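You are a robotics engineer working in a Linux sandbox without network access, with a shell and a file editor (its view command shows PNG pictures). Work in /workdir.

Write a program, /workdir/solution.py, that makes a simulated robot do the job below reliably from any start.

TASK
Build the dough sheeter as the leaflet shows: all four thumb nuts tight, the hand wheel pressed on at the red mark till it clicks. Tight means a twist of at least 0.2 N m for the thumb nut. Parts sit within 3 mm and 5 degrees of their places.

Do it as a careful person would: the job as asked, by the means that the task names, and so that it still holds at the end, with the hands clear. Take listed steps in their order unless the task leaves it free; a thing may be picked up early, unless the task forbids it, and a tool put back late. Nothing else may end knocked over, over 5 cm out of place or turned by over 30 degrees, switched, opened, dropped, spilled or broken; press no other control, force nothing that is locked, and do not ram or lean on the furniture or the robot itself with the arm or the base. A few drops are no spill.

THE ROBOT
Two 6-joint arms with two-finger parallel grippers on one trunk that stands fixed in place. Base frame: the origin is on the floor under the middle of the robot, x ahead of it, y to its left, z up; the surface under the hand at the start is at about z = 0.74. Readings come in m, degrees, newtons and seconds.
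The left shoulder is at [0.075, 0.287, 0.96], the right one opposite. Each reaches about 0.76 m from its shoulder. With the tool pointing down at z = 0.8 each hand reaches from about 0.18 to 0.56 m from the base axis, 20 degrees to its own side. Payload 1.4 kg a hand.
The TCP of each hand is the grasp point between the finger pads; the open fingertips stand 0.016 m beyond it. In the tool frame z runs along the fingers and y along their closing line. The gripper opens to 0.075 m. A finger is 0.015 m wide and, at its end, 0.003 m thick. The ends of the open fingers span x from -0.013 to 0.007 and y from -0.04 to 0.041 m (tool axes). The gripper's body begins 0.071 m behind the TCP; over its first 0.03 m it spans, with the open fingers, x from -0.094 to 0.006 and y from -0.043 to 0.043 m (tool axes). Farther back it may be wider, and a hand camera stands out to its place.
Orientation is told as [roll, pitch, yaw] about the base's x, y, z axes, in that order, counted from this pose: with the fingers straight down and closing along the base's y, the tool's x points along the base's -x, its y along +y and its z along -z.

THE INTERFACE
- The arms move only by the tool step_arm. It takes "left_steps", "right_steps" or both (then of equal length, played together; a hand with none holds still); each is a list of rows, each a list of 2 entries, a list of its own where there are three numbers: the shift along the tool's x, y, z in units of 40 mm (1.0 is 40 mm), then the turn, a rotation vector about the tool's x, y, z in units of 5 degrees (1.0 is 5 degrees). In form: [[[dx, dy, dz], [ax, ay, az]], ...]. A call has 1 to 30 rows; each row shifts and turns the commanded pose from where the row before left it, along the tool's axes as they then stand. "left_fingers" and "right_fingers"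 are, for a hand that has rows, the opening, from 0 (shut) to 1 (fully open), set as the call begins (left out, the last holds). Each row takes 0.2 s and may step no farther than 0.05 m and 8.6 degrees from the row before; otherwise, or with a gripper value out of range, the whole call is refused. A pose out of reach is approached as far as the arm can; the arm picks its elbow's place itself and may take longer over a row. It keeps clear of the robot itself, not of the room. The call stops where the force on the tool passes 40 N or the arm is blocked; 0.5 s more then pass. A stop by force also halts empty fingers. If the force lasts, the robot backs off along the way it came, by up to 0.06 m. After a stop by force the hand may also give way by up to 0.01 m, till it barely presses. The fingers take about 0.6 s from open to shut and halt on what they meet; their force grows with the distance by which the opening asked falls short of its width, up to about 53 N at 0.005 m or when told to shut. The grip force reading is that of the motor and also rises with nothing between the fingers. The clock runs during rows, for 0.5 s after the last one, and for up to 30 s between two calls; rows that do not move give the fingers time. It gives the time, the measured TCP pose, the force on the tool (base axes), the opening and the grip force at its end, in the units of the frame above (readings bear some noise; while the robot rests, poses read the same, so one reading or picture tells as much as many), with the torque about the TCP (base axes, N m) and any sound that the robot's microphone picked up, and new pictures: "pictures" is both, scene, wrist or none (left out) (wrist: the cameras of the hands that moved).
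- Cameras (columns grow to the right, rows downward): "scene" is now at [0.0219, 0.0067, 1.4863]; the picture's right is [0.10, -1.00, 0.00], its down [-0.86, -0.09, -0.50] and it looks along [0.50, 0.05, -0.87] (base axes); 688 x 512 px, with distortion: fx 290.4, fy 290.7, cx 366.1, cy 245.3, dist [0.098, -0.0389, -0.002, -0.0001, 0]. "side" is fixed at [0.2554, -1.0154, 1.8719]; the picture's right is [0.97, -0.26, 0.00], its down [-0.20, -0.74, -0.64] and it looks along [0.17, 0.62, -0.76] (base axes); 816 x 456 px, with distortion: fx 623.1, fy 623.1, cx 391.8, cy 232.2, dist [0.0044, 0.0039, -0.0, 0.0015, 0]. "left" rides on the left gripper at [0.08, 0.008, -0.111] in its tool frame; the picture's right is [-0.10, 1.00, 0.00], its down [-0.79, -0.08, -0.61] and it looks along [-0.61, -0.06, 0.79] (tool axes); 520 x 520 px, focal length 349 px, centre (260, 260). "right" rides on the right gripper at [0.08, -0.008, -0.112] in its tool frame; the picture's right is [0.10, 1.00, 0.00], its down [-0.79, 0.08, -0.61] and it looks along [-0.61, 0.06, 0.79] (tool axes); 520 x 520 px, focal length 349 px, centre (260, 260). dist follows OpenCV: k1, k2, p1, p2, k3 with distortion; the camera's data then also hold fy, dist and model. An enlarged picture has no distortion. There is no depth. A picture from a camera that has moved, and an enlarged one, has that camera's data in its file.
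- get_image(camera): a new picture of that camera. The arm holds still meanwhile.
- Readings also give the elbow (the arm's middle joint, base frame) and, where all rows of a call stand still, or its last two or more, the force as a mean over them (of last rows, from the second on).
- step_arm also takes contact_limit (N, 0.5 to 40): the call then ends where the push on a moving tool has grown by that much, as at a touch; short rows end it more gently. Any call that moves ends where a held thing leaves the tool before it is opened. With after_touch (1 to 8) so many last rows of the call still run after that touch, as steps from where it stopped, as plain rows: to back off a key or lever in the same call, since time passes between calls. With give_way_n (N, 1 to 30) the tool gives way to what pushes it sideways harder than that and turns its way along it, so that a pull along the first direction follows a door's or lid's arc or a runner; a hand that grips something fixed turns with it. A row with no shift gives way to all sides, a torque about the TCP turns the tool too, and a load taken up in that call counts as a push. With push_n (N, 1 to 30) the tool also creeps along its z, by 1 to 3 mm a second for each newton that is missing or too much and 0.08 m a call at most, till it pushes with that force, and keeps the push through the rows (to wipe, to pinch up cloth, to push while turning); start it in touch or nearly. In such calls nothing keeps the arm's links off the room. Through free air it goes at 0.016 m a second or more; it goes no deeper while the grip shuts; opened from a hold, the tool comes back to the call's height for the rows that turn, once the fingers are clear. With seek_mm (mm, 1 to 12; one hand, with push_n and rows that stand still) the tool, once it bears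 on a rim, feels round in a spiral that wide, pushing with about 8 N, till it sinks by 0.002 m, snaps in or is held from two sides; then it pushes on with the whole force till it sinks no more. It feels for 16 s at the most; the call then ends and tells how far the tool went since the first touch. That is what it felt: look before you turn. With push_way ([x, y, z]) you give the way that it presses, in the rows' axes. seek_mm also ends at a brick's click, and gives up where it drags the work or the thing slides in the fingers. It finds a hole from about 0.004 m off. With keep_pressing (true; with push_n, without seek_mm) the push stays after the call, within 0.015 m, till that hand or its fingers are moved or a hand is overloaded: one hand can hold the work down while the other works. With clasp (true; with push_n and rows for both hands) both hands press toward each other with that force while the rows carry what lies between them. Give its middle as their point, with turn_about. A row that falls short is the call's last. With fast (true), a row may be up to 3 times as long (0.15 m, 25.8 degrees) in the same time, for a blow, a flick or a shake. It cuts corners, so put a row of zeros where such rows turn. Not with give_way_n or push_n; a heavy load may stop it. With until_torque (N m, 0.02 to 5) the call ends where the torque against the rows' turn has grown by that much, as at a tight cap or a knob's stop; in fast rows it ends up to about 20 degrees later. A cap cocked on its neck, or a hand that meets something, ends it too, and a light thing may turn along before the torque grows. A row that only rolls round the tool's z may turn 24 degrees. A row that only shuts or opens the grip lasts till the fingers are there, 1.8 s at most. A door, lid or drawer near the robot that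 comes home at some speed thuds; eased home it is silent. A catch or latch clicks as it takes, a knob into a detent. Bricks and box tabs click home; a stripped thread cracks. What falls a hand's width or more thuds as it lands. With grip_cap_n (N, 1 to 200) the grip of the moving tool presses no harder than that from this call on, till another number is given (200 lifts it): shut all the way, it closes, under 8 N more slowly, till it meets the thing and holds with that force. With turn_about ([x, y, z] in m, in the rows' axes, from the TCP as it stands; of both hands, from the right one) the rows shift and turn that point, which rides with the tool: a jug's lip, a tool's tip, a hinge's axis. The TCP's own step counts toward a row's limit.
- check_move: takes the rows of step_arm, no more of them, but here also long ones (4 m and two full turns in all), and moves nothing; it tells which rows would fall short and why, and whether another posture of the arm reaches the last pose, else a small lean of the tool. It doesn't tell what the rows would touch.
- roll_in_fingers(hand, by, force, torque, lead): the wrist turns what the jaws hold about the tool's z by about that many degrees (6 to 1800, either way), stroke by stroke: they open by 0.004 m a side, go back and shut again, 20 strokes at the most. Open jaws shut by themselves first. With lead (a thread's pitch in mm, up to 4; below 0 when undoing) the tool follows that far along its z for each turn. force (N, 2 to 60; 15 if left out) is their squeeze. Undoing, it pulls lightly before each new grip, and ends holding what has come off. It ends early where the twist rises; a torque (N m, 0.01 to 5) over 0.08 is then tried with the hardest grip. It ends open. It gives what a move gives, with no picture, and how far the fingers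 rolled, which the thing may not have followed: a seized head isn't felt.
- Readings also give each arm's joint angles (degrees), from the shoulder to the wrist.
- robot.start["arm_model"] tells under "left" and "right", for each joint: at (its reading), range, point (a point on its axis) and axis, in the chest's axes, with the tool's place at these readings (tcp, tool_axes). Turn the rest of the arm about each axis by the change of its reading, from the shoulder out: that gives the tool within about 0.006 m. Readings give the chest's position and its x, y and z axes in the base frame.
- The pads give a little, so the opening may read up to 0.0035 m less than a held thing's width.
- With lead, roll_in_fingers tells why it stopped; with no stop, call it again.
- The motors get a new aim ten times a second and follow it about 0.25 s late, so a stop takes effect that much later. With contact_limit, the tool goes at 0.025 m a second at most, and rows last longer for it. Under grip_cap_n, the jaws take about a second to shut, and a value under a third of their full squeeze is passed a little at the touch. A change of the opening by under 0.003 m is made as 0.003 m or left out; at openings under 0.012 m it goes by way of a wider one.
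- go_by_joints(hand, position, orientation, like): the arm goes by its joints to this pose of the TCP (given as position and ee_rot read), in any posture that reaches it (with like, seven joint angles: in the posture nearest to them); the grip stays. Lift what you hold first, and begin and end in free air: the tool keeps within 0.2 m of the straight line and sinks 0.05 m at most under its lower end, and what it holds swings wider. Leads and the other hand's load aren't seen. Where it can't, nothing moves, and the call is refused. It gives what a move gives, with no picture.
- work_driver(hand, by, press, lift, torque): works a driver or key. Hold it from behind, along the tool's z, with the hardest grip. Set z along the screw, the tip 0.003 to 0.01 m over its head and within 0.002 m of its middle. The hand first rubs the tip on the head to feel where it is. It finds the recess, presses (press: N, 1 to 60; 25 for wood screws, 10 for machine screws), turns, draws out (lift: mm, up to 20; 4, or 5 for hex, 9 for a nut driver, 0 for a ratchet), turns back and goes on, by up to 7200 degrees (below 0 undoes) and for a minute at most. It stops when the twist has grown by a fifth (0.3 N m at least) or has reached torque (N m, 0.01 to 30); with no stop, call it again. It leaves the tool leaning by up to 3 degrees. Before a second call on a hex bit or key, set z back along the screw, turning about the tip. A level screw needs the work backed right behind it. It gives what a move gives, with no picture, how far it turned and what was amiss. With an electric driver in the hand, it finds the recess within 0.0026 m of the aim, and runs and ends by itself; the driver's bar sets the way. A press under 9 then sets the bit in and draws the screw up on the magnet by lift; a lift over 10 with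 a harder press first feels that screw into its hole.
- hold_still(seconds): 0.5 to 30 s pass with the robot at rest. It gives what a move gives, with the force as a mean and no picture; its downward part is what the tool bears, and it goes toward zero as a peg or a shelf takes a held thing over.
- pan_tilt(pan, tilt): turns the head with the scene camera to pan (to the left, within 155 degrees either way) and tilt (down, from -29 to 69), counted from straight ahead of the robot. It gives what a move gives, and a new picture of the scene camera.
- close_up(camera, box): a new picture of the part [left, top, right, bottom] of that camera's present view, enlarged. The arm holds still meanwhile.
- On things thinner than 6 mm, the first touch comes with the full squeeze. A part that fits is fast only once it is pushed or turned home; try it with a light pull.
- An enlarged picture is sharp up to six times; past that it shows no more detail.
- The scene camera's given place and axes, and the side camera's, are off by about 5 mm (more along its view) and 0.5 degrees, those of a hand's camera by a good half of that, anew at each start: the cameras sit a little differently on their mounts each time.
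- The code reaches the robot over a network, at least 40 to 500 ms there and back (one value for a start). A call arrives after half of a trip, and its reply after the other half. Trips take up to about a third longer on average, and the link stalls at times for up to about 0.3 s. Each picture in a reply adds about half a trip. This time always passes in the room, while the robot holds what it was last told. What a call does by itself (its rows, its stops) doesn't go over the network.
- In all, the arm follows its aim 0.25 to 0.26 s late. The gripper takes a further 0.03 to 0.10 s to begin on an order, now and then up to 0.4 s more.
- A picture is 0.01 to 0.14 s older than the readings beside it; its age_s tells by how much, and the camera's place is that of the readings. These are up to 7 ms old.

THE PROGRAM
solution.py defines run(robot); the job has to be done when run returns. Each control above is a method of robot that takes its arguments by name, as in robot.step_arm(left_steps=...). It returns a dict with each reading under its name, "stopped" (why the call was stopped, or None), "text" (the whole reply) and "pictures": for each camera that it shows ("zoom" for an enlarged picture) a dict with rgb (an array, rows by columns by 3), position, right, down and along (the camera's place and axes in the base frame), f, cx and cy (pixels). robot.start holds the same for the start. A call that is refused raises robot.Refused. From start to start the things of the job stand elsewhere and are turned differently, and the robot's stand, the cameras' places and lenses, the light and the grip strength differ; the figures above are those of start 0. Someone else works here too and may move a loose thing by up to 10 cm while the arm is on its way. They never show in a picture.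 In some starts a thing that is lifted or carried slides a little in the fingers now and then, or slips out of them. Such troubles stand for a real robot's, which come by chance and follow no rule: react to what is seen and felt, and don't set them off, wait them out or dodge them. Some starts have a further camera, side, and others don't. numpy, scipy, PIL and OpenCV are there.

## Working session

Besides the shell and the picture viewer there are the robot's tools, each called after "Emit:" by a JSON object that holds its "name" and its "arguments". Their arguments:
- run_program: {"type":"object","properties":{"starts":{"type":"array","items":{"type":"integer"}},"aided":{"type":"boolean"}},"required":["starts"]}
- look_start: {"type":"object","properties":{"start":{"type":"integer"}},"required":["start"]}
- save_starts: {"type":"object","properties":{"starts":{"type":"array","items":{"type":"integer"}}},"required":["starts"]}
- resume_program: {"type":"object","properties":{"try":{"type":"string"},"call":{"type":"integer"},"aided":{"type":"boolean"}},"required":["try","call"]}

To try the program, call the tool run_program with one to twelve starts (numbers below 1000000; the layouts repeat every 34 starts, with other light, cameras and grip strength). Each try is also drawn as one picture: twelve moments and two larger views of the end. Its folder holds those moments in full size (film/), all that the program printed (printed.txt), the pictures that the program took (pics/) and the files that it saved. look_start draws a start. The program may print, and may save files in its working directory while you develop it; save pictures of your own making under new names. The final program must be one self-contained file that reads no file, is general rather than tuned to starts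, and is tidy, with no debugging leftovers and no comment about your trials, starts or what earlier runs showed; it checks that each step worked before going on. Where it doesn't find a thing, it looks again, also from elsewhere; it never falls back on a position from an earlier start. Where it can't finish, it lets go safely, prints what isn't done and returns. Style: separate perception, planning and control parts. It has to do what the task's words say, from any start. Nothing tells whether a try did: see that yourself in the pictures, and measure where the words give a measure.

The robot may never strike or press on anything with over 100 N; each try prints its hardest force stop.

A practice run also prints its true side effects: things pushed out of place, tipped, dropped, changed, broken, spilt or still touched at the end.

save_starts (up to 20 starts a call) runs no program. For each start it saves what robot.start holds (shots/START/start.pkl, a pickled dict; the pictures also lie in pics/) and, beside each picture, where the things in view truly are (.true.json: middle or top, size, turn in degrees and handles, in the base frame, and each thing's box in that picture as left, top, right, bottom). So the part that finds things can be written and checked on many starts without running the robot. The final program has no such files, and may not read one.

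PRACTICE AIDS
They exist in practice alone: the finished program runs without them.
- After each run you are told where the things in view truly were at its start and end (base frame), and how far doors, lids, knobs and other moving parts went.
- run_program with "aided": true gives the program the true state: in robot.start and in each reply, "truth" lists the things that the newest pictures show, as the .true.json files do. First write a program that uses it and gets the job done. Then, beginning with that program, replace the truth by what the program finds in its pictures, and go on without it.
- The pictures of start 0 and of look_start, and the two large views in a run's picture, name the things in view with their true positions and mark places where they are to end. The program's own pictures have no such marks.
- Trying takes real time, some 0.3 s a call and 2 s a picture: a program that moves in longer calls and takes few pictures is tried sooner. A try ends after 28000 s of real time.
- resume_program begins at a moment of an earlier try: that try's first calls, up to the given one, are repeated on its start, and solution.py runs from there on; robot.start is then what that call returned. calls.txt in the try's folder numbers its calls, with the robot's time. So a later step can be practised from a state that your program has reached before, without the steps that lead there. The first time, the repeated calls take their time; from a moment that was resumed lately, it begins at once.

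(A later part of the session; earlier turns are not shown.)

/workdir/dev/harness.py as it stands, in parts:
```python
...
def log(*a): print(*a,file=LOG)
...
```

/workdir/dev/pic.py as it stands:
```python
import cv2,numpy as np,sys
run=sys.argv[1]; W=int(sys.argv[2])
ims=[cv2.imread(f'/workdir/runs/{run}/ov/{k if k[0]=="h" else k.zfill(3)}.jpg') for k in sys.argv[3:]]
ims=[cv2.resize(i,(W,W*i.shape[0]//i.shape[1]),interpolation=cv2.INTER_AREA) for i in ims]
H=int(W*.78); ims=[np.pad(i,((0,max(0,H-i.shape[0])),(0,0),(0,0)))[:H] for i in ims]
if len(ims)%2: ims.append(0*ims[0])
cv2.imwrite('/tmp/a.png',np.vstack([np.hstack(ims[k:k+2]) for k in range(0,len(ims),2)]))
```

```bash
cd /workdir; sed -n 535,715p runs/039_start6/log.txt | cut -c1-220
```

```text
  #354 609s(2) l n7 [387.2 -38.0 777.0] [-0.3 0.0 -1.9] F [1 -0 1] T [0.02 -0.01 0.00] w38.5 g0   
     glide [2.5 -0.5 -51.3][-0.0 -0.3 0.2] left [-0.4 0.7 -0.8][-0.0 -0.3 0.1]
  look118 l ok1 tool[-0.3 0.2 -0.6][0.1 0.1 -0.0] focus0.96[-0.3 0.4 -0.0][-0.0 0.0 0.0] EST-TRUE[-9.5 -0.6 -0.2] ray[0.51 -0.05 -0.86] B0.81 low: pla0.24
  #356 611s(1) l n5 [387.2 -37.3 760.4] [-0.3 -0.4 -1.8] F [-0 0 -0] T [0.00 -0.02 0.01] w38.5 g0   
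     glide [-0.4 0.9 -16.1][-0.1 -0.4 0.2] left [-0.4 0.0 0.4][-0.0 0.0 0.1]
  #357 612s(1) l n1 [386.4 -36.5 759.5] [-0.4 -0.6 -1.8] F [0 -2 1] T [-0.02 0.04 0.01] w23.0 g56 f=0.0  
  #358 614s(3) l n7 [385.8 -36.2 807.2] [-0.3 -0.6 -1.9] F [-0 -0 -0] T [-0.02 -0.01 -0.01] w23.0 g56   
     glide [0.0 0.0 50.0][0.0 0.0 0.0] left [0.6 0.4 2.3][-0.1 0.0 0.1]
  look119 l ok1 tool[0.3 0.6 -1.6][0.2 -0.0 -0.0] grip0.93[0.4 0.0 -0.2][-0.2 -0.3 -0.0] EST-TRUE[-9.2 -0.6 -0.9] ray[0.57 -0.05 -0.82] B0.82 low: pla0.23
LOWER_ONTO left clamp bar away from the red mark cost1.3 drop12 final1 grasp[1 -0 20][0.00 0.00 -1.00]
  #360 619s(8) l n20 [398.2 287.8 898.9] [0.3 -0.4 0.9] F [-1 1 0] T [-0.01 0.01 -0.01] w23.0 g56   
  look120 l ok1 tool[-0.1 -0.9 0.5][-0.3 -0.0 0.1] grip0.90[-0.0 -0.1 0.1][0.2 -0.1 0.0] EST-TRUE[-8.4 -1.5 -1.1] ray[0.57 -0.03 -0.82] B0.85 low: dri0.45
  #362 620s(1) l n1 [398.5 288.4 889.6] [0.3 -0.5 0.6] F [0 0 0] T [0.01 0.00 0.03] w23.0 g56   
     glide [0.4 0.1 -9.9][0.3 0.3 -0.5] left [0.2 -0.5 -0.6][0.3 0.4 -0.2]
  #363 622s(1) l n1 [399.2 287.3 888.5] [0.6 -0.1 0.6] F [0 0 0] T [0.00 -0.02 0.01] w23.0 g56   
     glide [0.2 -0.5 -0.6][0.3 0.4 -0.2] left [-0.5 0.6 0.5][-0.0 -0.0 -0.2]
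  #364 622s(1) l n1 [399.4 287.5 888.6] [0.8 0.3 0.4] F [2 0 1] T [0.00 -0.01 0.01] w23.0 g56   
     glide [-0.5 0.6 0.5][-0.0 -0.0 -0.2] left [-0.7 0.4 0.4][-0.2 -0.4 0.0]
  look121 l ok1 tool[0.1 0.2 -0.1][-0.0 -0.0 0.1] grip0.91[0.0 -0.0 -0.0][0.0 0.0 0.0] EST-TRUE[-8.4 -1.6 -0.5] ray[0.56 -0.03 -0.82] tilt1 B0.84 low: dri0.45
  #366 624s(2) l n1 [397.9 287.6 888.9] [0.5 -0.2 0.0] F [1 -1 -0] T [-0.01 -0.01 0.00] w23.0 g56   
     glide [-0.8 0.3 0.5][-0.2 -0.4 -0.0] left [0.7 0.2 0.2][0.1 0.1 0.4]
  #367 625s(1) l n1 [398.6 288.0 889.7] [0.5 -0.2 0.4] F [0 -0 -1] T [0.00 -0.03 0.00] w23.0 g56   
     glide [0.7 0.2 0.2][0.1 0.1 0.4] left [0.0 -0.2 -0.6][0.1 0.1 -0.0]
  look122 l ok1 tool[-0.0 -0.3 0.1][-0.0 -0.0 -0.0] grip0.89[0.0 0.0 -0.0][0.0 0.0 -0.0] EST-TRUE[-8.1 -0.5 -0.3] ray[0.57 -0.03 -0.82] B0.84 low: dri0.46
  #369 627s(3) l n5 [399.0 288.2 874.6] [0.9 -0.1 0.5] F [0 0 1] T [-0.06 -0.01 -0.04] w23.0 g56 contact_limit=15  
     glide [0.0 0.1 -15.7][0.2 0.1 0.0] left [-0.3 -0.1 -0.7][-0.2 -0.0 -0.1]
  look123 l ok1 tool[0.2 0.1 0.1][-0.0 -0.1 0.0] grip0.83[-0.1 -0.0 0.1][-0.0 -0.1 -0.0] EST-TRUE[-8.5 -2.1 -0.4] ray[0.57 -0.03 -0.82] B0.84 low: dri0.44
  #371 629s(4) l n5 [397.4 289.2 863.0] [0.8 0.0 0.5] F [2 -0 7] T [0.04 0.07 -0.02] w23.0 g56 contact_limit=15  
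     glide [0.0 0.1 -13.2][-0.2 0.1 -0.2] left [1.7 -0.9 -1.6][-0.1 -0.0 -0.2]
  look124 l ok1 tool[-0.1 -0.0 0.0][-0.0 0.0 0.0] grip0.79[0.0 0.0 -0.0][0.0 -0.0 -0.1] EST-TRUE[-8.3 -1.1 -0.9] ray[0.57 -0.03 -0.82] B0.86 low: 
  #373 631s(5) l n1 [397.1 290.8 863.2] [1.3 0.1 0.4] F [1 0 1] T [-0.02 0.03 -0.02] w32.0 g0 f=31.5  
   MOVED clamp bar [398 289 855] -> [400 288 853] yaw -87.0 -89.0 tilt 7
  #374 633s(3) l n7 [398.6 289.9 909.8] [0.9 0.2 0.5] F [-0 -0 -1] T [0.01 -0.01 -0.01] w32.0 g0   
     glide [0.0 0.0 50.0][0.0 0.0 0.0] left [-1.6 0.9 3.5][0.4 -0.1 -0.1]
  look125 l ok1 tool[0.1 0.3 -0.0][0.1 -0.0 0.0] EST-TRUE[-9.1 -1.4 -13.0] ray[0.41 -0.03 -0.91] tilt7 last0.28 B0.78 low: dri0.33 cla0.28
CHECK_SEATED clamp[391 287 832]
  #376 638s(4) l n16 [71.6 500.8 1000.5] [0.0 -0.9 86.8] F [0 2 1] T [0.02 -0.01 0.02] w32.0 g0   
SETBACK in check_seated the part is not in its seat
SETBACK in lower_onto the part is not in its seat
WITHDRAW
SURVEY clamp bar away from the red mark
HUNT clamp[391 287 832]  clamp bar away from the red mark
  HUNT1 clamp views1 7s found0
     *95 [0.87] [391 287 854] up [-0.11 0.07 0.99]  EST-TRUE[-8.6 -0.9 0.7] tilt7
      52 [0.67] [388 287 853] up [0.08 0.07 0.99]  EST-TRUE[-12.1 -0.6 0.2] tilt7
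      34 [0.58] [386 288 853] up [0.24 0.08 0.97]  EST-TRUE[-14.0 -0.5 0.1] tilt7
  #386 656s(10) l n30 [395.3 306.5 927.6] [0.2 0.0 -95.3] F [-1 -0 -1] T [-0.02 -0.01 0.02] w75.0 g0 f=75.0  
  #387 657s(1) l n2 [400.1 286.7 924.7] [0.4 0.0 -101.5] F [0 0 -1] T [-0.02 0.00 -0.01] w75.0 g0 f=75.0  
  look126 l ok1 tool[0.2 -0.8 0.3][-0.1 -0.1 0.1] EST-TRUE[-9.1 -1.4 -13.0] ray[-0.09 -0.38 -0.92] tilt7 last-1.00 B0.70 low: dri0.23
  HUNT1 clamp views2 8s found1
     *172 [0.86 0.77] [391 287 854] up [-0.11 0.08 0.99]  EST-TRUE[-8.6 -0.9 0.7] tilt7
      16 [nan 0.59] [441 313 767] up [0.41 -0.90 -0.18]  EST-TRUE[41.3 24.8 -85.7] tilt7
      9 [nan 0.51] [443 312 764] up [-0.06 0.98 -0.18]  EST-TRUE[42.6 24.3 -88.6] tilt7
WORLD missing {} [('lea', 'l', '[662 272 744]'), ('bas', 'l', '[395 182 740]'), ('gua', 'l', '[517 640 740]'), ('whe', 'l', '[656 -64 740]'), ('cla', 'l', '[599 -199 740]'), ('cla', 'l', '[390 288 846]'), ('nut', 'l', '[
EASE clamp[390 288 846] clamp bar away from the red mark 
TAKE left clamp[390 288 846] cost0.7 drop14 final1 grasp[-1 0 21][0.17 0.00 -0.98]
  #389 671s(9) l n18 [400.0 284.9 934.6] [5.4 -3.6 -2.3] F [-1 0 -1] T [-0.01 -0.01 -0.01] w38.0 g0 f=38.0  
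  look127 l ok1 tool[-0.6 -0.5 0.0][-0.1 0.1 -0.1] focus0.78[-0.2 0.0 -0.2][0.1 -0.1 -0.1] EST-TRUE[-8.8 -0.9 0.5] ray[0.43 0.02 -0.90] tilt7 B0.69 low: dri0.30
  #391 674s(2) l n7 [399.8 287.5 881.7] [5.6 -3.6 -1.4] F [0 0 2] T [0.02 0.01 0.02] w38.0 g0   
     glide [-0.1 2.1 -53.6][0.1 -0.1 0.8] left [0.2 -0.6 -0.8][-0.0 -0.1 -0.1]
  look128 l ok1 tool[-0.0 -0.0 -0.0][0.0 -0.0 -0.0] focus0.91[-0.1 0.0 -0.1][-0.1 0.2 -0.1] EST-TRUE[-8.9 -0.9 0.4] ray[0.55 0.02 -0.83] tilt7 B0.66 low: dri0.49
   MOVED drive roller [400 169 832] -> [398 167 831] yaw -175.0 -172.0 tilt 94
  #393 676s(3) l n5 [407.2 287.4 864.8] [5.7 -5.3 -1.3] F [-0 1 0] T [-0.01 0.02 0.03] w38.0 g0   
     glide [0.2 0.7 -16.8][-0.2 0.1 -0.2] left [-7.2 0.8 0.1][-0.2 1.8 -0.3]
  #394 677s(2) l n1 [406.5 288.5 864.8] [5.5 -5.1 -1.3] F [2 0 2] T [-0.03 -0.05 0.07] w38.0 g0   
     glide [-7.2 0.8 0.1][-0.2 1.8 -0.3] left [-6.5 -0.3 0.1][-0.0 1.6 -0.3]
  #395 678s(2) l n1 [406.3 288.5 864.8] [5.4 -5.0 -1.3] F [6 1 2] T [-0.03 -0.05 0.07] w38.0 g0   
     glide [-6.5 -0.3 0.1][-0.0 1.6 -0.3] left [-6.3 -0.3 0.1][0.1 1.5 -0.3]
SETBACK in take the hand does not get to the part
SETBACK in ease the hand does not get to the part
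WITHDRAW
  #396 680s(5) l n7 [390.5 290.2 914.5] [5.6 -0.2 -1.7] F [0 0 0] T [0.04 -0.03 -0.01] w38.0 g0   
     glide [0.0 0.0 50.0][0.0 0.0 0.0] left [15.6 -1.6 0.4][-0.3 -4.8 0.4]
  #397 684s(3) l n17 [71.0 501.3 1001.7] [0.3 -0.9 86.6] F [1 0 0] T [-0.01 -0.02 -0.02] w38.0 g0   
SURVEY clamp bar away from the red mark
WORLD missing {} [('lea', 'l', '[662 272 744]'), ('bas', 'l', '[395 182 740]'), ('gua', 'l', '[517 640 740]'), ('whe', 'l', '[656 -64 740]'), ('cla', 'l', '[599 -199 740]'), ('cla', 'l', '[390 288 845]'), ('nut', 'l', '[
EASE clamp[390 288 845] clamp bar away from the red mark 
TAKE left clamp[390 288 845] cost1.7 drop13 final1 grasp[-16 0 21][0.42 0.00 -0.91]
  #406 692s(5) l n17 [386.5 284.5 940.3] [5.7 -18.6 -2.7] F [-2 0 -0] T [0.00 0.00 -0.03] w38.0 g0 f=38.0  
  look129 l ok1 tool[-0.5 0.4 0.2][0.0 0.1 0.1] focus0.89[0.1 -0.6 -0.3][0.2 0.1 -0.6] EST-TRUE[-8.8 -1.5 0.1] ray[0.61 0.01 -0.80] tilt7 B0.68 low: blo0.38
  #408 695s(2) l n7 [386.3 285.0 884.1] [6.3 -18.4 -3.6] F [1 1 -0] T [0.01 -0.01 0.00] w38.0 g0   
     glide [-0.4 0.6 -56.8][0.6 0.1 -0.8] left [-0.2 -0.0 -0.7][0.0 0.0 -0.1]
  look130 l ok1 tool[0.1 0.4 0.2][0.0 -0.0 0.1] focus0.88[0.1 -0.2 -0.4][-0.3 -0.2 0.0] EST-TRUE[-8.7 -1.7 -0.3] ray[0.75 0.01 -0.66] tilt7 B0.64 low: dri0.16
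  #410 697s(3) l n5 [400.2 286.0 870.9] [6.7 -22.0 -3.6] F [2 -0 2] T [-0.05 -0.06 0.04] w38.0 g0   
     glide [-0.3 0.8 -17.4][-0.3 -0.2 -0.1] left [-14.3 -0.3 -4.2][-0.4 3.5 -0.3]
  #411 698s(4) l n4 [398.4 284.8 869.5] [5.7 -21.5 -3.4] F [4 -1 5] T [-0.09 -0.13 0.08] w38.0 g0   
     glide [-14.3 -0.3 -4.2][-0.4 3.5 -0.3] left [-12.5 1.0 -2.8][0.5 2.9 -0.1]
  #412 700s(4) l n4 [396.8 284.2 869.8] [5.7 -21.3 -3.0] F [4 1 5] T [-0.13 -0.15 0.13] w38.0 g0   
     glide [-12.5 1.0 -2.8][0.5 2.9 -0.1] left [-10.9 1.5 -3.1][0.5 2.7 -0.5]
SETBACK in take the hand does not get to the part
SETBACK in ease the hand does not get to the part
WITHDRAW
  #413 702s(3) l n7 [366.8 287.1 909.8] [6.1 -12.3 -3.7] F [-0 -0 -1] T [-0.03 0.01 -0.02] w38.0 g0   
     glide [0.0 0.0 50.0][0.0 0.0 0.0] left [29.7 -2.7 10.1][-0.9 -8.9 0.6]
  #414 704s(1) l n7 [396.3 284.0 920.4] [5.5 -21.2 -3.4] F [0 0 -0] T [-0.03 0.05 -0.03] w38.0 g0   
     glide [29.7 -2.7 10.1][-0.9 -8.9 0.6] left [0.2 0.4 -0.4][0.2 -0.1 0.5]
  #415 708s(3) l n17 [70.6 498.2 1001.7] [0.0 -1.0 86.9] F [-1 -2 -1] T [0.01 -0.03 0.01] w38.0 g0   
SURVEY clamp bar away from the red mark
WORLD missing {} [('lea', 'l', '[662 272 744]'), ('bas', 'l', '[395 182 740]'), ('gua', 'l', '[517 640 740]'), ('whe', 'l', '[656 -64 740]'), ('cla', 'l', '[599 -199 740]'), ('cla', 'l', '[390 287 845]'), ('nut', 'l', '[
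EASE clamp[390 287 845] clamp bar away from the red mark 
TAKE left clamp[390 287 845] cost2.6 drop13 final1 grasp[-20 0 21][0.59 0.00 -0.81]
  #424 717s(4) l n18 [380.9 285.2 937.7] [6.6 -29.4 -4.5] F [-1 0 -2] T [-0.04 0.00 0.01] w38.0 g0 f=38.0  
  look131 l ok1 tool[-0.3 -0.1 -0.1][-0.0 0.1 0.0] focus0.89[0.4 -0.1 -0.1][-0.7 -0.0 0.3] EST-TRUE[-8.4 -0.7 -0.4] ray[0.72 -0.01 -0.70] tilt7 B0.62 low: dri0.30
  #426 720s(1) l n7 [383.8 285.8 884.3] [6.6 -29.6 -4.4] F [-0 -0 1] T [-0.01 -0.01 0.02] w38.0 g0   
     glide [1.5 0.2 -54.3][-0.5 -0.2 0.2] left [-1.2 -0.6 -1.1][-0.4 0.0 0.1]
  look132 l ok1 tool[-0.2 -0.2 -0.1][-0.0 0.0 -0.0] focus0.85[0.1 0.2 -0.3][-0.0 0.2 0.3] EST-TRUE[-8.2 -0.5 -0.7] ray[0.85 -0.01 -0.52] tilt7 B0.68 low: 
  #428 722s(4) l n5 [395.5 285.9 872.7] [5.9 -32.7 -3.2] F [2 0 3] T [-0.02 -0.03 0.00] w38.0 g0   
     glide [-0.8 1.0 -17.2][-0.5 0.2 0.5] left [-12.5 0.8 -5.7][0.3 3.3 -0.4]
  #429 723s(3) l n4 [393.7 285.8 871.3] [5.8 -32.4 -3.0] F [4 1 4] T [-0.07 -0.04 0.09] w38.0 g0   
     glide [-12.5 0.8 -5.7][0.3 3.3 -0.4] left [-10.7 1.0 -4.3][0.4 3.0 -0.5]
  #430 725s(3) l n4 [392.2 285.9 871.1] [5.9 -31.4 -3.4] F [6 0 5] T [-0.13 -0.05 0.11] w38.0 g0   
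     glide [-10.7 1.0 -4.3][0.4 3.0 -0.5] left [-9.2 0.8 -4.1][0.3 2.0 -0.2]
SETBACK in take the hand does not get to the part
SETBACK in ease the hand does not get to the part
WITHDRAW
  #431 727s(3) l n7 [365.7 288.1 907.1] [6.2 -23.4 -4.2] F [-0 -0 -0] T [0.00 0.01 0.03] w38.0 g0   
     glide [0.0 0.0 50.0][0.0 0.0 0.0] left [26.2 -2.1 14.0][-0.8 -7.9 0.6]
  #432 729s(1) l n6 [392.1 286.0 921.4] [5.9 -31.1 -3.6] F [1 0 -0] T [0.00 0.00 -0.01] w38.0 g0   
     glide [26.2 -2.1 14.0][-0.8 -7.9 0.6] left [-0.3 0.1 -0.2][-0.0 -0.3 0.2]
  #433 733s(3) l n17 [70.8 499.4 1000.1] [0.0 -1.2 86.8] F [-1 0 0] T [0.00 -0.02 0.05] w38.0 g0   
SURVEY clamp bar away from the red mark
WORLD missing {} [('lea', 'l', '[662 272 744]'), ('bas', 'l', '[395 182 740]'), ('gua', 'l', '[517 640 740]'), ('whe', 'l', '[656 -64 740]'), ('cla', 'l', '[599 -199 740]'), ('cla', 'l', '[391 287 844]'), ('nut', 'l', '[
EASE clamp[391 287 844] clamp bar away from the red mark 
TAKE left clamp[391 287 844] cost3.1 drop12 final1 grasp[-1 0 20][0.00 0.00 -1.00]
  #442 741s(3) l n17 [401.2 284.0 935.7] [3.8 5.9 -1.1] F [1 -1 -1] T [0.04 -0.03 -0.01] w38.0 g0 f=38.0  
  look133 l ok1 tool[1.2 -0.3 0.2][-0.0 -0.3 -0.0] focus0.68[-0.1 -0.3 0.0][0.4 -0.4 0.3] EST-TRUE[-8.3 -0.9 -0.7] ray[0.32 0.01 -0.95] tilt7 B0.70 low: dri0.26 whe0.45
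  #444 745s(2) l n7 [399.8 286.8 879.0] [4.7 6.8 -0.6] F [1 0 0] T [-0.01 0.01 -0.02] w38.0 g0   
     glide [-1.7 2.0 -57.3][0.9 0.5 0.3] left [0.2 -0.9 -0.7][0.0 -0.5 -0.1]
  look134 l ok1 tool[0.4 -0.2 0.1][-0.0 -0.1 -0.0] focus0.87[-0.3 0.1 0.1][-0.3 -0.1 -0.0] EST-TRUE[-8.6 -0.7 -0.6] ray[0.42 0.02 -0.91] tilt7 B0.61 low: dri0.28 pla0.41
  #446 747s(3) l n5 [400.3 287.5 870.7] [4.4 5.7 -0.5] F [7 -0 20] T [-0.38 0.08 0.15] w38.0 g0   
     glide [-0.5 0.5 -16.6][-0.3 -0.5 -0.1] left [-0.9 -0.2 -8.3][0.1 0.5 -0.2]
  #447 748s(3) l n1 [411.1 286.9 852.3] [4.5 3.5 -0.4] F [2 1 2] T [-0.03 -0.05 0.07] w38.0 g0   
     glide [-0.9 -0.2 -8.3][0.1 0.5 -0.2] left [-11.5 0.3 10.1][-0.0 2.7 -0.3]
  #448 750s(4) l n4 [410.0 286.9 859.0] [4.6 3.9 -0.4] F [4 0 2] T [-0.04 -0.09 0.08] w38.0 g0   
     glide [-11.5 0.3 10.1][-0.0 2.7 -0.3] left [-10.4 0.4 3.4][-0.1 2.3 -0.3]
SETBACK in take the hand does not get to the part
SETBACK in ease the hand does not get to the part
WITHDRAW
  #449 752s(4) l n7 [392.3 288.8 913.1] [4.9 9.5 -0.8] F [1 0 -0] T [0.01 0.00 0.03] w38.0 g0   
     glide [0.0 0.0 50.0][0.0 0.0 0.0] left [17.8 -1.8 -4.0][-0.4 -5.7 0.4]
  #450 756s(3) l n17 [70.4 500.5 1002.9] [0.1 -0.8 86.7] F [-0 1 -0] T [-0.01 -0.02 -0.02] w38.0 g0   
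SURVEY clamp bar away from the red mark
WORLD missing {} [('lea', 'l', '[662 272 744]'), ('bas', 'l', '[395 182 740]'), ('gua', 'l', '[517 640 740]'), ('whe', 'l', '[656 -64 740]'), ('cla', 'l', '[599 -199 740]'), ('cla', 'l', '[391 287 844]'), ('nut', 'l', '[
EASE clamp[391 287 844] clamp bar away from the red mark 
TAKE left clamp[391 287 844] cost3.6 drop12 final1 grasp[-39 0 14][0.74 0.00 -0.67]
  #459 764s(5) l n18 [362.6 285.1 932.3] [7.4 -41.7 -4.8] F [1 0 1] T [0.03 0.02 -0.03] w38.0 g0 f=38.0  
  look135 l ok1 tool[-0.5 0.3 -0.3][0.0 0.1 0.0] focus0.85[0.5 -0.3 -0.1][-0.1 0.0 0.2] EST-TRUE[-8.2 -1.0 -0.7] ray[0.85 -0.01 -0.53] tilt7 B0.59 low: dri0.42
  #461 767s(1) l n7 [363.9 284.4 878.5] [7.4 -41.7 -4.8] F [-1 1 1] T [-0.02 0.00 -0.01] w38.0 g0   
     glide [0.5 -0.3 -53.8][-0.1 -0.2 -0.0] left [-0.6 0.2 -0.3][-0.1 -0.1 -0.0]
  look136 l ok1 tool[0.2 0.2 0.1][0.0 -0.0 0.0] focus0.81[0.1 -0.0 0.3][0.3 0.3 0.0] EST-TRUE[-8.0 -1.0 -0.4] ray[0.96 -0.01 -0.29] tilt7 B0.66 low: dri0.18 whe0.41
  #463 769s(2) l n5 [367.7 285.3 867.0] [7.5 -43.0 -4.7] F [-4 1 10] T [-0.13 0.00 -0.07] w38.0 g0   
     glide [-0.6 0.9 -15.9][0.3 0.1 -0.0] left [-4.3 0.0 -4.5][0.3 1.5 -0.2]
  #464 770s(2) l n1 [367.9 284.1 866.2] [8.1 -43.1 -5.4] F [-7 2 13] T [-0.23 -0.05 -0.16] w37.7 g0   
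     glide [-4.3 0.0 -4.5][0.3 1.5 -0.2] left [-4.5 1.2 -3.7][-0.1 1.6 0.1]
   MOVED clamp bar [400 288 853] -> [399 288 840] yaw -89.0 -87.0 tilt 0
   MOVED drive roller [398 167 831] -> [405 167 824] yaw -172.0 -178.0 tilt 90
  #465 771s(3) l n1 [358.1 286.7 856.6] [7.7 -39.9 -5.0] F [0 -1 0] T [-0.01 -0.03 0.02] w38.0 g0   
     glide [-4.5 1.2 -3.7][-0.1 1.6 0.1] left [5.3 -1.4 5.8][-0.1 -1.6 -0.0]
SETBACK in take the hand does not get to the part
SETBACK in ease the hand does not get to the part
WITHDRAW
  #466 773s(2) l n7 [355.2 287.3 903.4] [7.5 -39.0 -4.9] F [-1 0 0] T [0.00 -0.02 0.04] w38.0 g0   
     glide [0.0 0.0 50.0][0.0 0.0 0.0] left [2.6 -0.4 3.4][0.1 -0.9 0.0]
  #467 778s(3) l n18 [71.3 499.3 1003.8] [0.4 -1.4 86.8] F [1 0 0] T [-0.01 0.01 0.03] w38.0 g0   
SURVEY clamp bar away from the red mark
HUNT clamp[391 287 845]  clamp bar away from the red mark
  HUNT3 clamp views1 5s found0
     *95 [0.89] [391 286 841] up [0.00 0.02 1.00]  EST-TRUE[-8.4 -1.5 1.0] tilt0
      37 [0.65] [306 229 767] up [-0.22 0.36 0.91]  EST-TRUE[-93.0 -59.5 -73.3] tilt0
      26 [0.59] [305 208 774] up [0.23 0.59 0.78]  EST-TRUE[-93.8 -80.4 -66.5] tilt0
  #476 794s(8) l n30 [395.3 306.2 917.1] [0.6 0.1 -95.3] F [-0 -0 0] T [0.00 0.03 0.02] w75.0 g0 f=75.0  
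  #477 795s(1) l n2 [400.4 286.8 913.9] [0.4 0.1 -101.6] F [-1 0 1] T [-0.02 0.01 0.02] w75.0 g0 f=75.0  
  look137 l ok1 tool[0.3 -0.1 0.2][-0.1 -0.1 0.1] EST-TRUE[-7.0 -2.0 12.6] ray[-0.10 -0.43 -0.90] last-1.00 B0.75 low: 
  HUNT3 clamp views2 8s found1
     *181 [0.89 0.82] [391 287 840] up [0.00 0.02 1.00]  EST-TRUE[-8.0 -1.3 0.3] tilt0
      40 [0.40 0.66] [392 288 844] up [-0.16 0.01 0.99]  EST-TRUE[-6.8 0.2 4.3] tilt0
      22 [0.66 0.20] [296 221 797] up [-0.23 0.54 0.81]  EST-TRUE[-103.3 -67.3 -43.2] tilt0
WORLD missing {} [('lea', 'l', '[662 272 744]'), ('bas', 'l', '[395 182 740]'), ('gua', 'l', '[517 640 740]'), ('whe', 'l', '[656 -64 740]'), ('cla', 'l', '[599 -199 740]'), ('nut', 'l', '[223 151 740]'), ('nut', 'l', '[
CHECKPOINT 11 call 478
COMPLETE clamp bar at the red mark
  #479 811s(9) l n30 [80.8 502.7 998.3] [0.0 -1.4 80.3] F [1 1 -0] T [0.00 0.02 -0.02] w75.0 g0   
```

```bash
cd /workdir; sed -n '/^COMPLETE drive roller/,/^COMPLETE clamp/p' runs/039_start6/log.txt | cut -c1-230
```

```text
COMPLETE drive roller
  #298 506s(5) r n29 [72.8 -501.7 1000.9] [-0.4 -0.8 -86.9] F [1 -1 0] T [-0.01 0.01 0.00] w31.5 g0   
TAKE left drive[391 371 766] cost1.7 drop0 final1 grasp[-1 0 7][0.00 0.00 -1.00]
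  #299 510s(3) l n17 [398.1 371.7 843.0] [0.8 -0.4 -3.0] F [-2 -0 -0] T [-0.02 -0.05 0.02] w54.5 g0 f=54.0  
  look101 l ok1 tool[0.5 -0.0 0.1][0.0 -0.1 -0.0] focus0.84[-0.4 0.5 -0.0][0.0 0.0 -0.1] EST-TRUE[-8.8 -0.7 -0.0] ray[0.46 -0.04 -0.89] tilt90 B0.87 low: bas0.48
  #301 513s(2) l n7 [398.0 374.2 787.5] [1.1 0.1 -3.3] F [-0 -0 1] T [0.03 0.02 0.02] w54.5 g0   
     glide [-0.4 2.0 -55.3][0.2 0.4 -0.2] left [-0.1 -0.3 -0.0][-0.2 -0.1 0.1]
  look102 l ok1 tool[0.5 0.1 -0.0][-0.0 -0.1 -0.0] focus0.84[0.0 -0.0 -0.0][-0.0 -0.0 -0.0] EST-TRUE[-8.8 -0.7 -0.1] ray[0.59 -0.06 -0.80] tilt90 B0.91 low: bas0.44 pla0.40
  #303 515s(1) l n5 [397.9 373.4 771.5] [1.1 0.0 -3.4] F [2 1 -0] T [0.01 -0.01 -0.01] w54.5 g0   
     glide [-0.6 -0.5 -16.0][-0.1 -0.0 0.1] left [-0.4 0.3 -0.1][-0.1 0.1 0.2]
  #304 516s(1) l n1 [397.2 374.1 771.1] [1.0 0.1 -3.3] F [-0 -0 -0] T [-0.01 0.01 0.00] w39.5 g56 f=0.0  
  #305 519s(2) l n7 [398.2 373.8 816.9] [1.1 -0.1 -3.3] F [0 -0 -6] T [0.02 -0.02 -0.02] w39.5 g56   
     glide [0.0 0.0 50.0][0.0 0.0 0.0] left [-0.9 0.2 4.4][-0.1 0.2 -0.0]
  look103 l ok1 tool[0.5 0.4 -1.0][0.0 -0.1 -0.1] grip0.78[0.0 -0.0 0.2][0.0 0.4 -0.0] EST-TRUE[-8.4 -0.2 -0.7] ray[0.64 -0.07 -0.76] tilt90 B0.85 low: pla0.39
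LOWER_ONTO left drive roller cost1.7 drop0 final1 grasp[-1 0 7][0.00 0.00 -1.00]
  #307 525s(7) l n28 [403.6 181.4 894.8] [0.0 -1.0 -89.3] F [-0 1 -5] T [0.05 0.02 0.01] w39.5 g56   
     head [0.7 0.3 0.5][-0.1 -0.2 0.5] free [-0.1 -0.0 1.7] along -1.4 share 0.82 hand B0.87 c1.4
  look104 l ok2 tool[0.7 -0.2 0.6][-0.2 -0.2 0.5] grip0.84[-0.0 0.0 0.2][-0.0 0.0 0.0] EST-TRUE[-6.1 -2.3 -0.7] ray[-0.01 -0.67 -0.75] tilt89 B0.87 low: 
  #310 528s(2) l n5 [403.0 183.0 867.9] [0.0 -0.2 -90.2] F [-0 1 -4] T [0.00 -0.02 0.01] w39.5 g56   
     glide [0.2 1.7 -28.0][0.9 -0.3 -0.8] left [1.2 -0.3 -1.1][0.1 -0.4 0.1]
     head [0.2 -0.7 -0.1][-0.1 -0.0 -0.1] free [-0.7 -1.0 1.4] along -1.8 share 0.81 hand B0.85 c1.4
  look105 l ok2 tool[-0.1 -0.8 -0.5][-0.2 0.1 -0.3] grip0.79[-0.1 0.1 -0.8][-0.0 -0.3 0.1] EST-TRUE[-7.6 -2.1 -0.4] ray[-0.03 -0.66 -0.75] tilt89 B0.87 low: whe0.47
  #313 530s(2) l n1 [404.5 183.3 862.1] [0.5 0.3 -90.2] F [0 1 -4] T [0.00 -0.02 -0.03] w39.5 g56   
     glide [1.3 0.6 -5.5][0.6 -0.5 0.4] left [-0.1 0.2 0.3][0.1 0.0 0.4]
  #314 531s(1) l n1 [404.0 183.7 862.1] [0.6 0.6 -89.5] F [-1 1 -5] T [0.03 -0.01 -0.02] w39.5 g56   
     glide [-0.1 0.2 0.3][0.1 0.0 0.4] left [0.3 -0.3 0.3][-0.2 0.1 -0.2]
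     head [0.2 0.2 0.2][0.0 -0.1 0.1] free [-0.3 0.0 1.1] along -1.1 share 0.81 hand B0.86 c1.4
  look106 l ok2 tool[0.3 0.5 0.0][0.1 -0.1 0.0] grip0.80[-0.1 -0.0 -0.2][-0.0 -0.3 -0.0] EST-TRUE[-7.1 -1.7 -0.1] ray[-0.01 -0.65 -0.76] tilt90 B0.86 low: 
  #317 534s(3) l n5 [401.2 184.3 849.2] [0.0 0.8 -89.2] F [-2 -0 -2] T [0.20 0.01 0.11] w39.5 g56 contact_limit=15  
     glide [0.1 -0.8 -14.9][-0.0 0.2 -0.3] left [3.0 -1.5 -2.1][-0.2 -0.4 -0.6]
     head [-0.5 -0.7 -0.5][-0.0 0.1 -0.0] free [-1.0 -0.9 0.4] along -1.0 share 0.82 hand B0.78 c1.4
  look107 l ok2 tool[-1.1 -1.1 -0.2][-0.2 0.2 -0.1] grip0.84[-0.1 0.2 -0.9][-0.0 0.5 0.1] EST-TRUE[-7.0 -2.2 0.7] ray[-0.02 -0.65 -0.76] tilt91 B0.87 low: 
  #320 537s(8) l n6 [400.4 183.5 838.1] [0.7 0.4 -87.2] F [-0 0 0] T [0.15 0.02 0.00] w39.5 g56 contact_limit=15 stopped in row 6 (left hand): the force on the tool changed by as much as was asked; the commanded pose now lies on t
     glide [-0.1 0.0 -19.8][-0.5 -0.7 -0.3] left [0.9 0.7 -8.7][-0.1 0.0 -2.3]
     head [0.1 -0.3 -0.0][0.3 0.0 -1.2] free [-0.9 -0.3 1.7] along -2.0 share 0.86 hand B0.85 c1.4
  look108 l ok2 tool[0.7 -0.7 0.5][0.3 -0.3 -1.3] grip0.79[-0.0 -0.1 0.1][-0.0 1.7 -0.7] EST-TRUE[-7.9 -2.6 0.6] ray[0.00 -0.65 -0.76] tilt94 B0.88 low: 
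  #323 540s(7) l n5 [400.4 183.7 837.9] [0.6 -0.8 -87.1] F [-0 -0 1] T [0.15 0.04 0.01] w39.5 g55 contact_limit=15 stopped in row 5 (left hand): the force on the tool changed by as much as was asked; the commanded pose now lies on
     glide [0.3 1.6 -9.2][-2.2 0.2 -1.7] left [0.3 1.4 -9.0][-1.0 0.2 -1.8]
     head [-0.2 0.8 0.1][0.2 0.0 -0.1] free [-1.1 0.6 1.7] along -1.8 share 0.90 hand B0.82 c1.4
  look109 l ok2 tool[-0.4 0.4 0.4][0.4 0.0 0.3] grip0.85[-0.0 -0.0 0.1][0.0 1.5 0.0] EST-TRUE[-8.3 -2.1 0.6] ray[0.01 -0.66 -0.75] tilt94 B0.87 low: 
  #326 543s(7) l n6 [400.2 183.7 837.5] [0.7 -2.9 -86.9] F [-2 1 2] T [-0.20 0.01 0.02] w39.5 g56 contact_limit=15 stopped in row 6 (left hand): the force on the tool changed by as much as was asked; the commanded pose now lies on
     glide [0.8 1.2 -9.4][-2.9 0.1 -2.1] left [1.0 1.2 -9.0][-0.7 0.2 -2.3]
     head [0.1 0.4 0.2][0.5 0.0 -1.5] free [-1.0 0.5 2.1] along -2.1 share 0.87 hand B0.83 c1.5
  look110 l ok2 tool[0.5 -0.1 0.4][0.4 -0.1 -1.1] grip0.74[0.0 -0.0 0.1][-0.0 0.7 -0.5] EST-TRUE[-7.2 -2.3 1.8] ray[0.00 -0.68 -0.73] tilt94 B0.88 low: 
  #329 546s(6) l n1 [400.1 183.2 837.9] [0.7 -3.0 -87.0] F [0 0 1] T [-0.02 0.01 0.00] w48.5 g0 f=48.0  
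  #330 548s(2) l n7 [400.4 184.4 885.6] [0.6 -2.6 -87.0] F [-0 -0 -1] T [0.02 0.00 0.00] w48.5 g0   
     glide [0.0 0.0 50.0][0.0 0.0 0.0] left [-0.5 -0.7 2.5][-0.4 -0.1 -0.0]
  look111 l ok1 tool[-0.2 0.0 -0.4][-0.4 0.1 1.9] focus0.49[0.0 0.0 0.0][0.0 0.0 0.0] EST-TRUE[-3.1 -1.5 -7.0] ray[0.03 -0.53 -0.85] tilt94 B0.64 low: dri0.49 boa0.48
CHECK_SEATED drive[395 182 824]
  #332 556s(6) l n30 [71.7 501.0 1002.1] [-0.3 -0.8 86.4] F [-1 -0 -1] T [-0.02 -0.03 0.01] w48.5 g0   
CHECKPOINT 10 call 333
COMPLETE clamp bar away from the red mark
```

```bash
cd /workdir; cat > dev/st1.py <<'E'
import re,glob,sys,collections
R=collections.defaultdict(list)
for f in sorted(glob.glob('/workdir/runs/03[3-9]_*/log.txt')+glob.glob('/workdir/runs/0[4-9]*/log.txt')):
    L=open(f).read().split('\n')
    for i,l in enumerate(L):
        if l.startswith('LOWER_ONTO'):
            name=' '.join(l.split()[2:4]); out=[]; j=i+1; flag=''
            while j<len(L) and not re.search(r' f=\d',L[j]) and not L[j].startswith(('SETBACK','COMPLETE')):
                if 'contact_limit' in L[j] and 'glide' in L[j+1]:
                    m=re.search(r'left \[(.*?)\]\[(.*?)\]',L[j+1]); v=[float(x) for x in (m[1]+' '+m[2]).split()]
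                    out.append('%s%.0f'%('S' if 'stopped' in L[j] else '',-v[2]))
                if L[j].startswith('PECK'): out.append('P')
                j+=1
            k=j
            while k<len(L) and not L[k].startswith(('COMPLETE','SCREW','WITHDRAW')):
                if L[k].startswith('CHECK_SEATED'): flag+='c'
                if L[k].startswith('SETBACK'): flag+='!'
                k+=1
            R[name].append('%s:%s%s'%(f.split('/')[-2].replace('_start','.'),','.join(out),flag))
for n,v in R.items(): print(n,' '.join(x if re.search('[SPc!]',x) or any(int(y)>3 for y in re.findall(r'-?\d+',x.split(':')[1])) else '-' for x in v),'\n')
E
python3 dev/st1.py
```

```text
lower bearing - - - - - - - - - - - - - - - - - - - - - - - - - - - - - - - - 

plain roller - 033.5:1,0c!! - - - - 038.13:4,3,-0 038.18:4,0 - - - - - - - - 

far dough 033.10:3,P 033.5:4,P,4,P,3,P - - - - - - - 038.9:4,P 039.10:4,P - - - - - 

near dough - - 034.1:4,P - - - - - 038.4:5,P - - - - - - - 

gap spacer - - - - - - - - - - - - - - - - - - - - - - - - 039.15:! - - - - - - - - 

upper bearing - - - - - - - - - - - - - - - - - - - 038.9:! - - - - - - - - - 039.6:-0,3,S5,S5,S5 - - - 

drive roller - 033.5:2,S15,S15,S15c!! 033.5:0,2c!! - - - - - - - - - - - - 039.6:2,S9,S9,S9c - 

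clamp bar - - - - - - - - - - - - - - - - - - - - - - - - - - - - 039.6:1,2c!! - - - 

roller guard 033.10:! - 033.5:! 033.5:! - - - 034.5:S8,P,0 038.13:S10,P,0 - - - - - 039.15:4,S10,S10,9c!! - - 039.8:8,P,-0 

thumb nut - - - - 033.5:! - 033.5:8,P - 033.5:7,P,2 034.1:5,P - - 034.1:4,P - - 034.2:8,P 034.2:S8,P - 034.5:! 034.5:8,P - 034.5:7,P - - 038.13:! - - - - - 038.4:6,P - - 038.9:6,P - - - 039.10:7,P - - - 039.11:7,P - - - - 039.15:9,P,4,P,8,P! - 039.19:7,P - 039.19:5,P 039.19:8,P 039.6:5,P - 039.6:5,P,6,P - - - - 039.8:6,P 
```

```bash
cd /workdir/dev; export OMP_NUM_THREADS=1 PYTHONPATH=.:$PYTHONPATH; python3 pic.py 039_start6 760 2 h106 h107 h108 108; sed -n '/^COMPLETE upper bearing/,/^COMPLETE drive/p' ../runs/039_start6/log.txt | cut -c1-200 | grep -E "COMPLETE|LOWER|contact_limit|MOVED|last|CHECK"
```

```text
COMPLETE upper bearing block away from the red mark
LOWER_ONTO left upper bearing block away from the red mark cost2.7 drop0 final1 grasp[19 -0 38][-0.52 0.00 -0.86]
  #243 418s(3) l n5 [379.6 285.8 893.8] [1.7 -31.3 -0.2] F [-2 1 -1] T [-0.04 0.06 -0.04] w23.5 g56 contact_limit=15  
  #245 421s(5) l n8 [380.6 286.5 862.5] [1.9 -31.6 -0.7] F [-4 1 7] T [0.02 -0.35 -0.02] w23.5 g56 contact_limit=15  
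  #247 424s(8) l n8 [380.0 286.8 836.0] [1.7 -31.4 -0.3] F [-5 1 7] T [0.01 -0.38 0.03] w23.2 g56 contact_limit=15 stopped in row 8 (left hand): the force on the tool changed by as much as was asked; 
  #249 426s(4) l n1 [379.7 285.8 836.3] [1.9 -31.2 -0.5] F [-5 1 6] T [-0.04 -0.34 0.04] w23.2 g56 contact_limit=15 stopped in row 1 (left hand): the force on the tool changed by as much as was asked;
  #251 427s(4) l n1 [379.8 286.2 836.4] [1.7 -31.4 -0.4] F [-5 0 6] T [0.00 -0.39 0.01] w23.5 g56 contact_limit=15 stopped in row 1 (left hand): the force on the tool changed by as much as was asked; 
  look86 l ok1 tool[-0.7 -0.7 -0.5][-0.0 0.2 -0.2] EST-TRUE[-9.1 -0.4 0.0] ray[0.77 -0.02 -0.64] last0.78 B0.88 low: 
CHECKPOINT 8 call 255
COMPLETE upper bearing block at the red mark
  #269 463s(4) r n5 [345.6 -270.6 784.2] [4.0 -2.5 -48.9] F [0 -1 0] T [-0.03 0.02 0.01] w23.5 g56 contact_limit=20  
  #271 465s(3) r n4 [344.7 -270.4 777.5] [4.0 -2.5 -49.0] F [0 0 1] T [0.02 -0.02 -0.02] w23.5 g56 contact_limit=15  
LOWER_ONTO right upper bearing block at the red mark cost0.4 drop0 final1 grasp[-18 0 38][0.31 0.00 -0.95]
  #289 490s(3) r n5 [381.0 93.8 904.5] [6.8 -19.2 -3.1] F [2 2 -1] T [0.00 0.04 0.01] w23.5 g56 contact_limit=15  
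  #291 492s(7) r n8 [381.6 94.6 873.2] [7.0 -19.6 -3.0] F [1 1 -1] T [0.01 -0.03 0.00] w23.5 g56 contact_limit=15  
  #293 495s(6) r n7 [381.2 95.1 845.5] [7.1 -19.6 -3.1] F [0 -0 0] T [-0.03 -0.01 -0.01] w23.5 g56 contact_limit=15  
   MOVED bearing block [408 78 817] -> [408 78 814] yaw -88.0 -88.0 tilt 0
  look100 r ok1 tool[0.0 0.1 -0.6][-0.0 0.1 0.1] EST-TRUE[-8.3 -1.2 0.0] ray[0.65 0.07 -0.76] last0.84 B0.89 low: 
CHECKPOINT 9 call 297
COMPLETE drive roller
```

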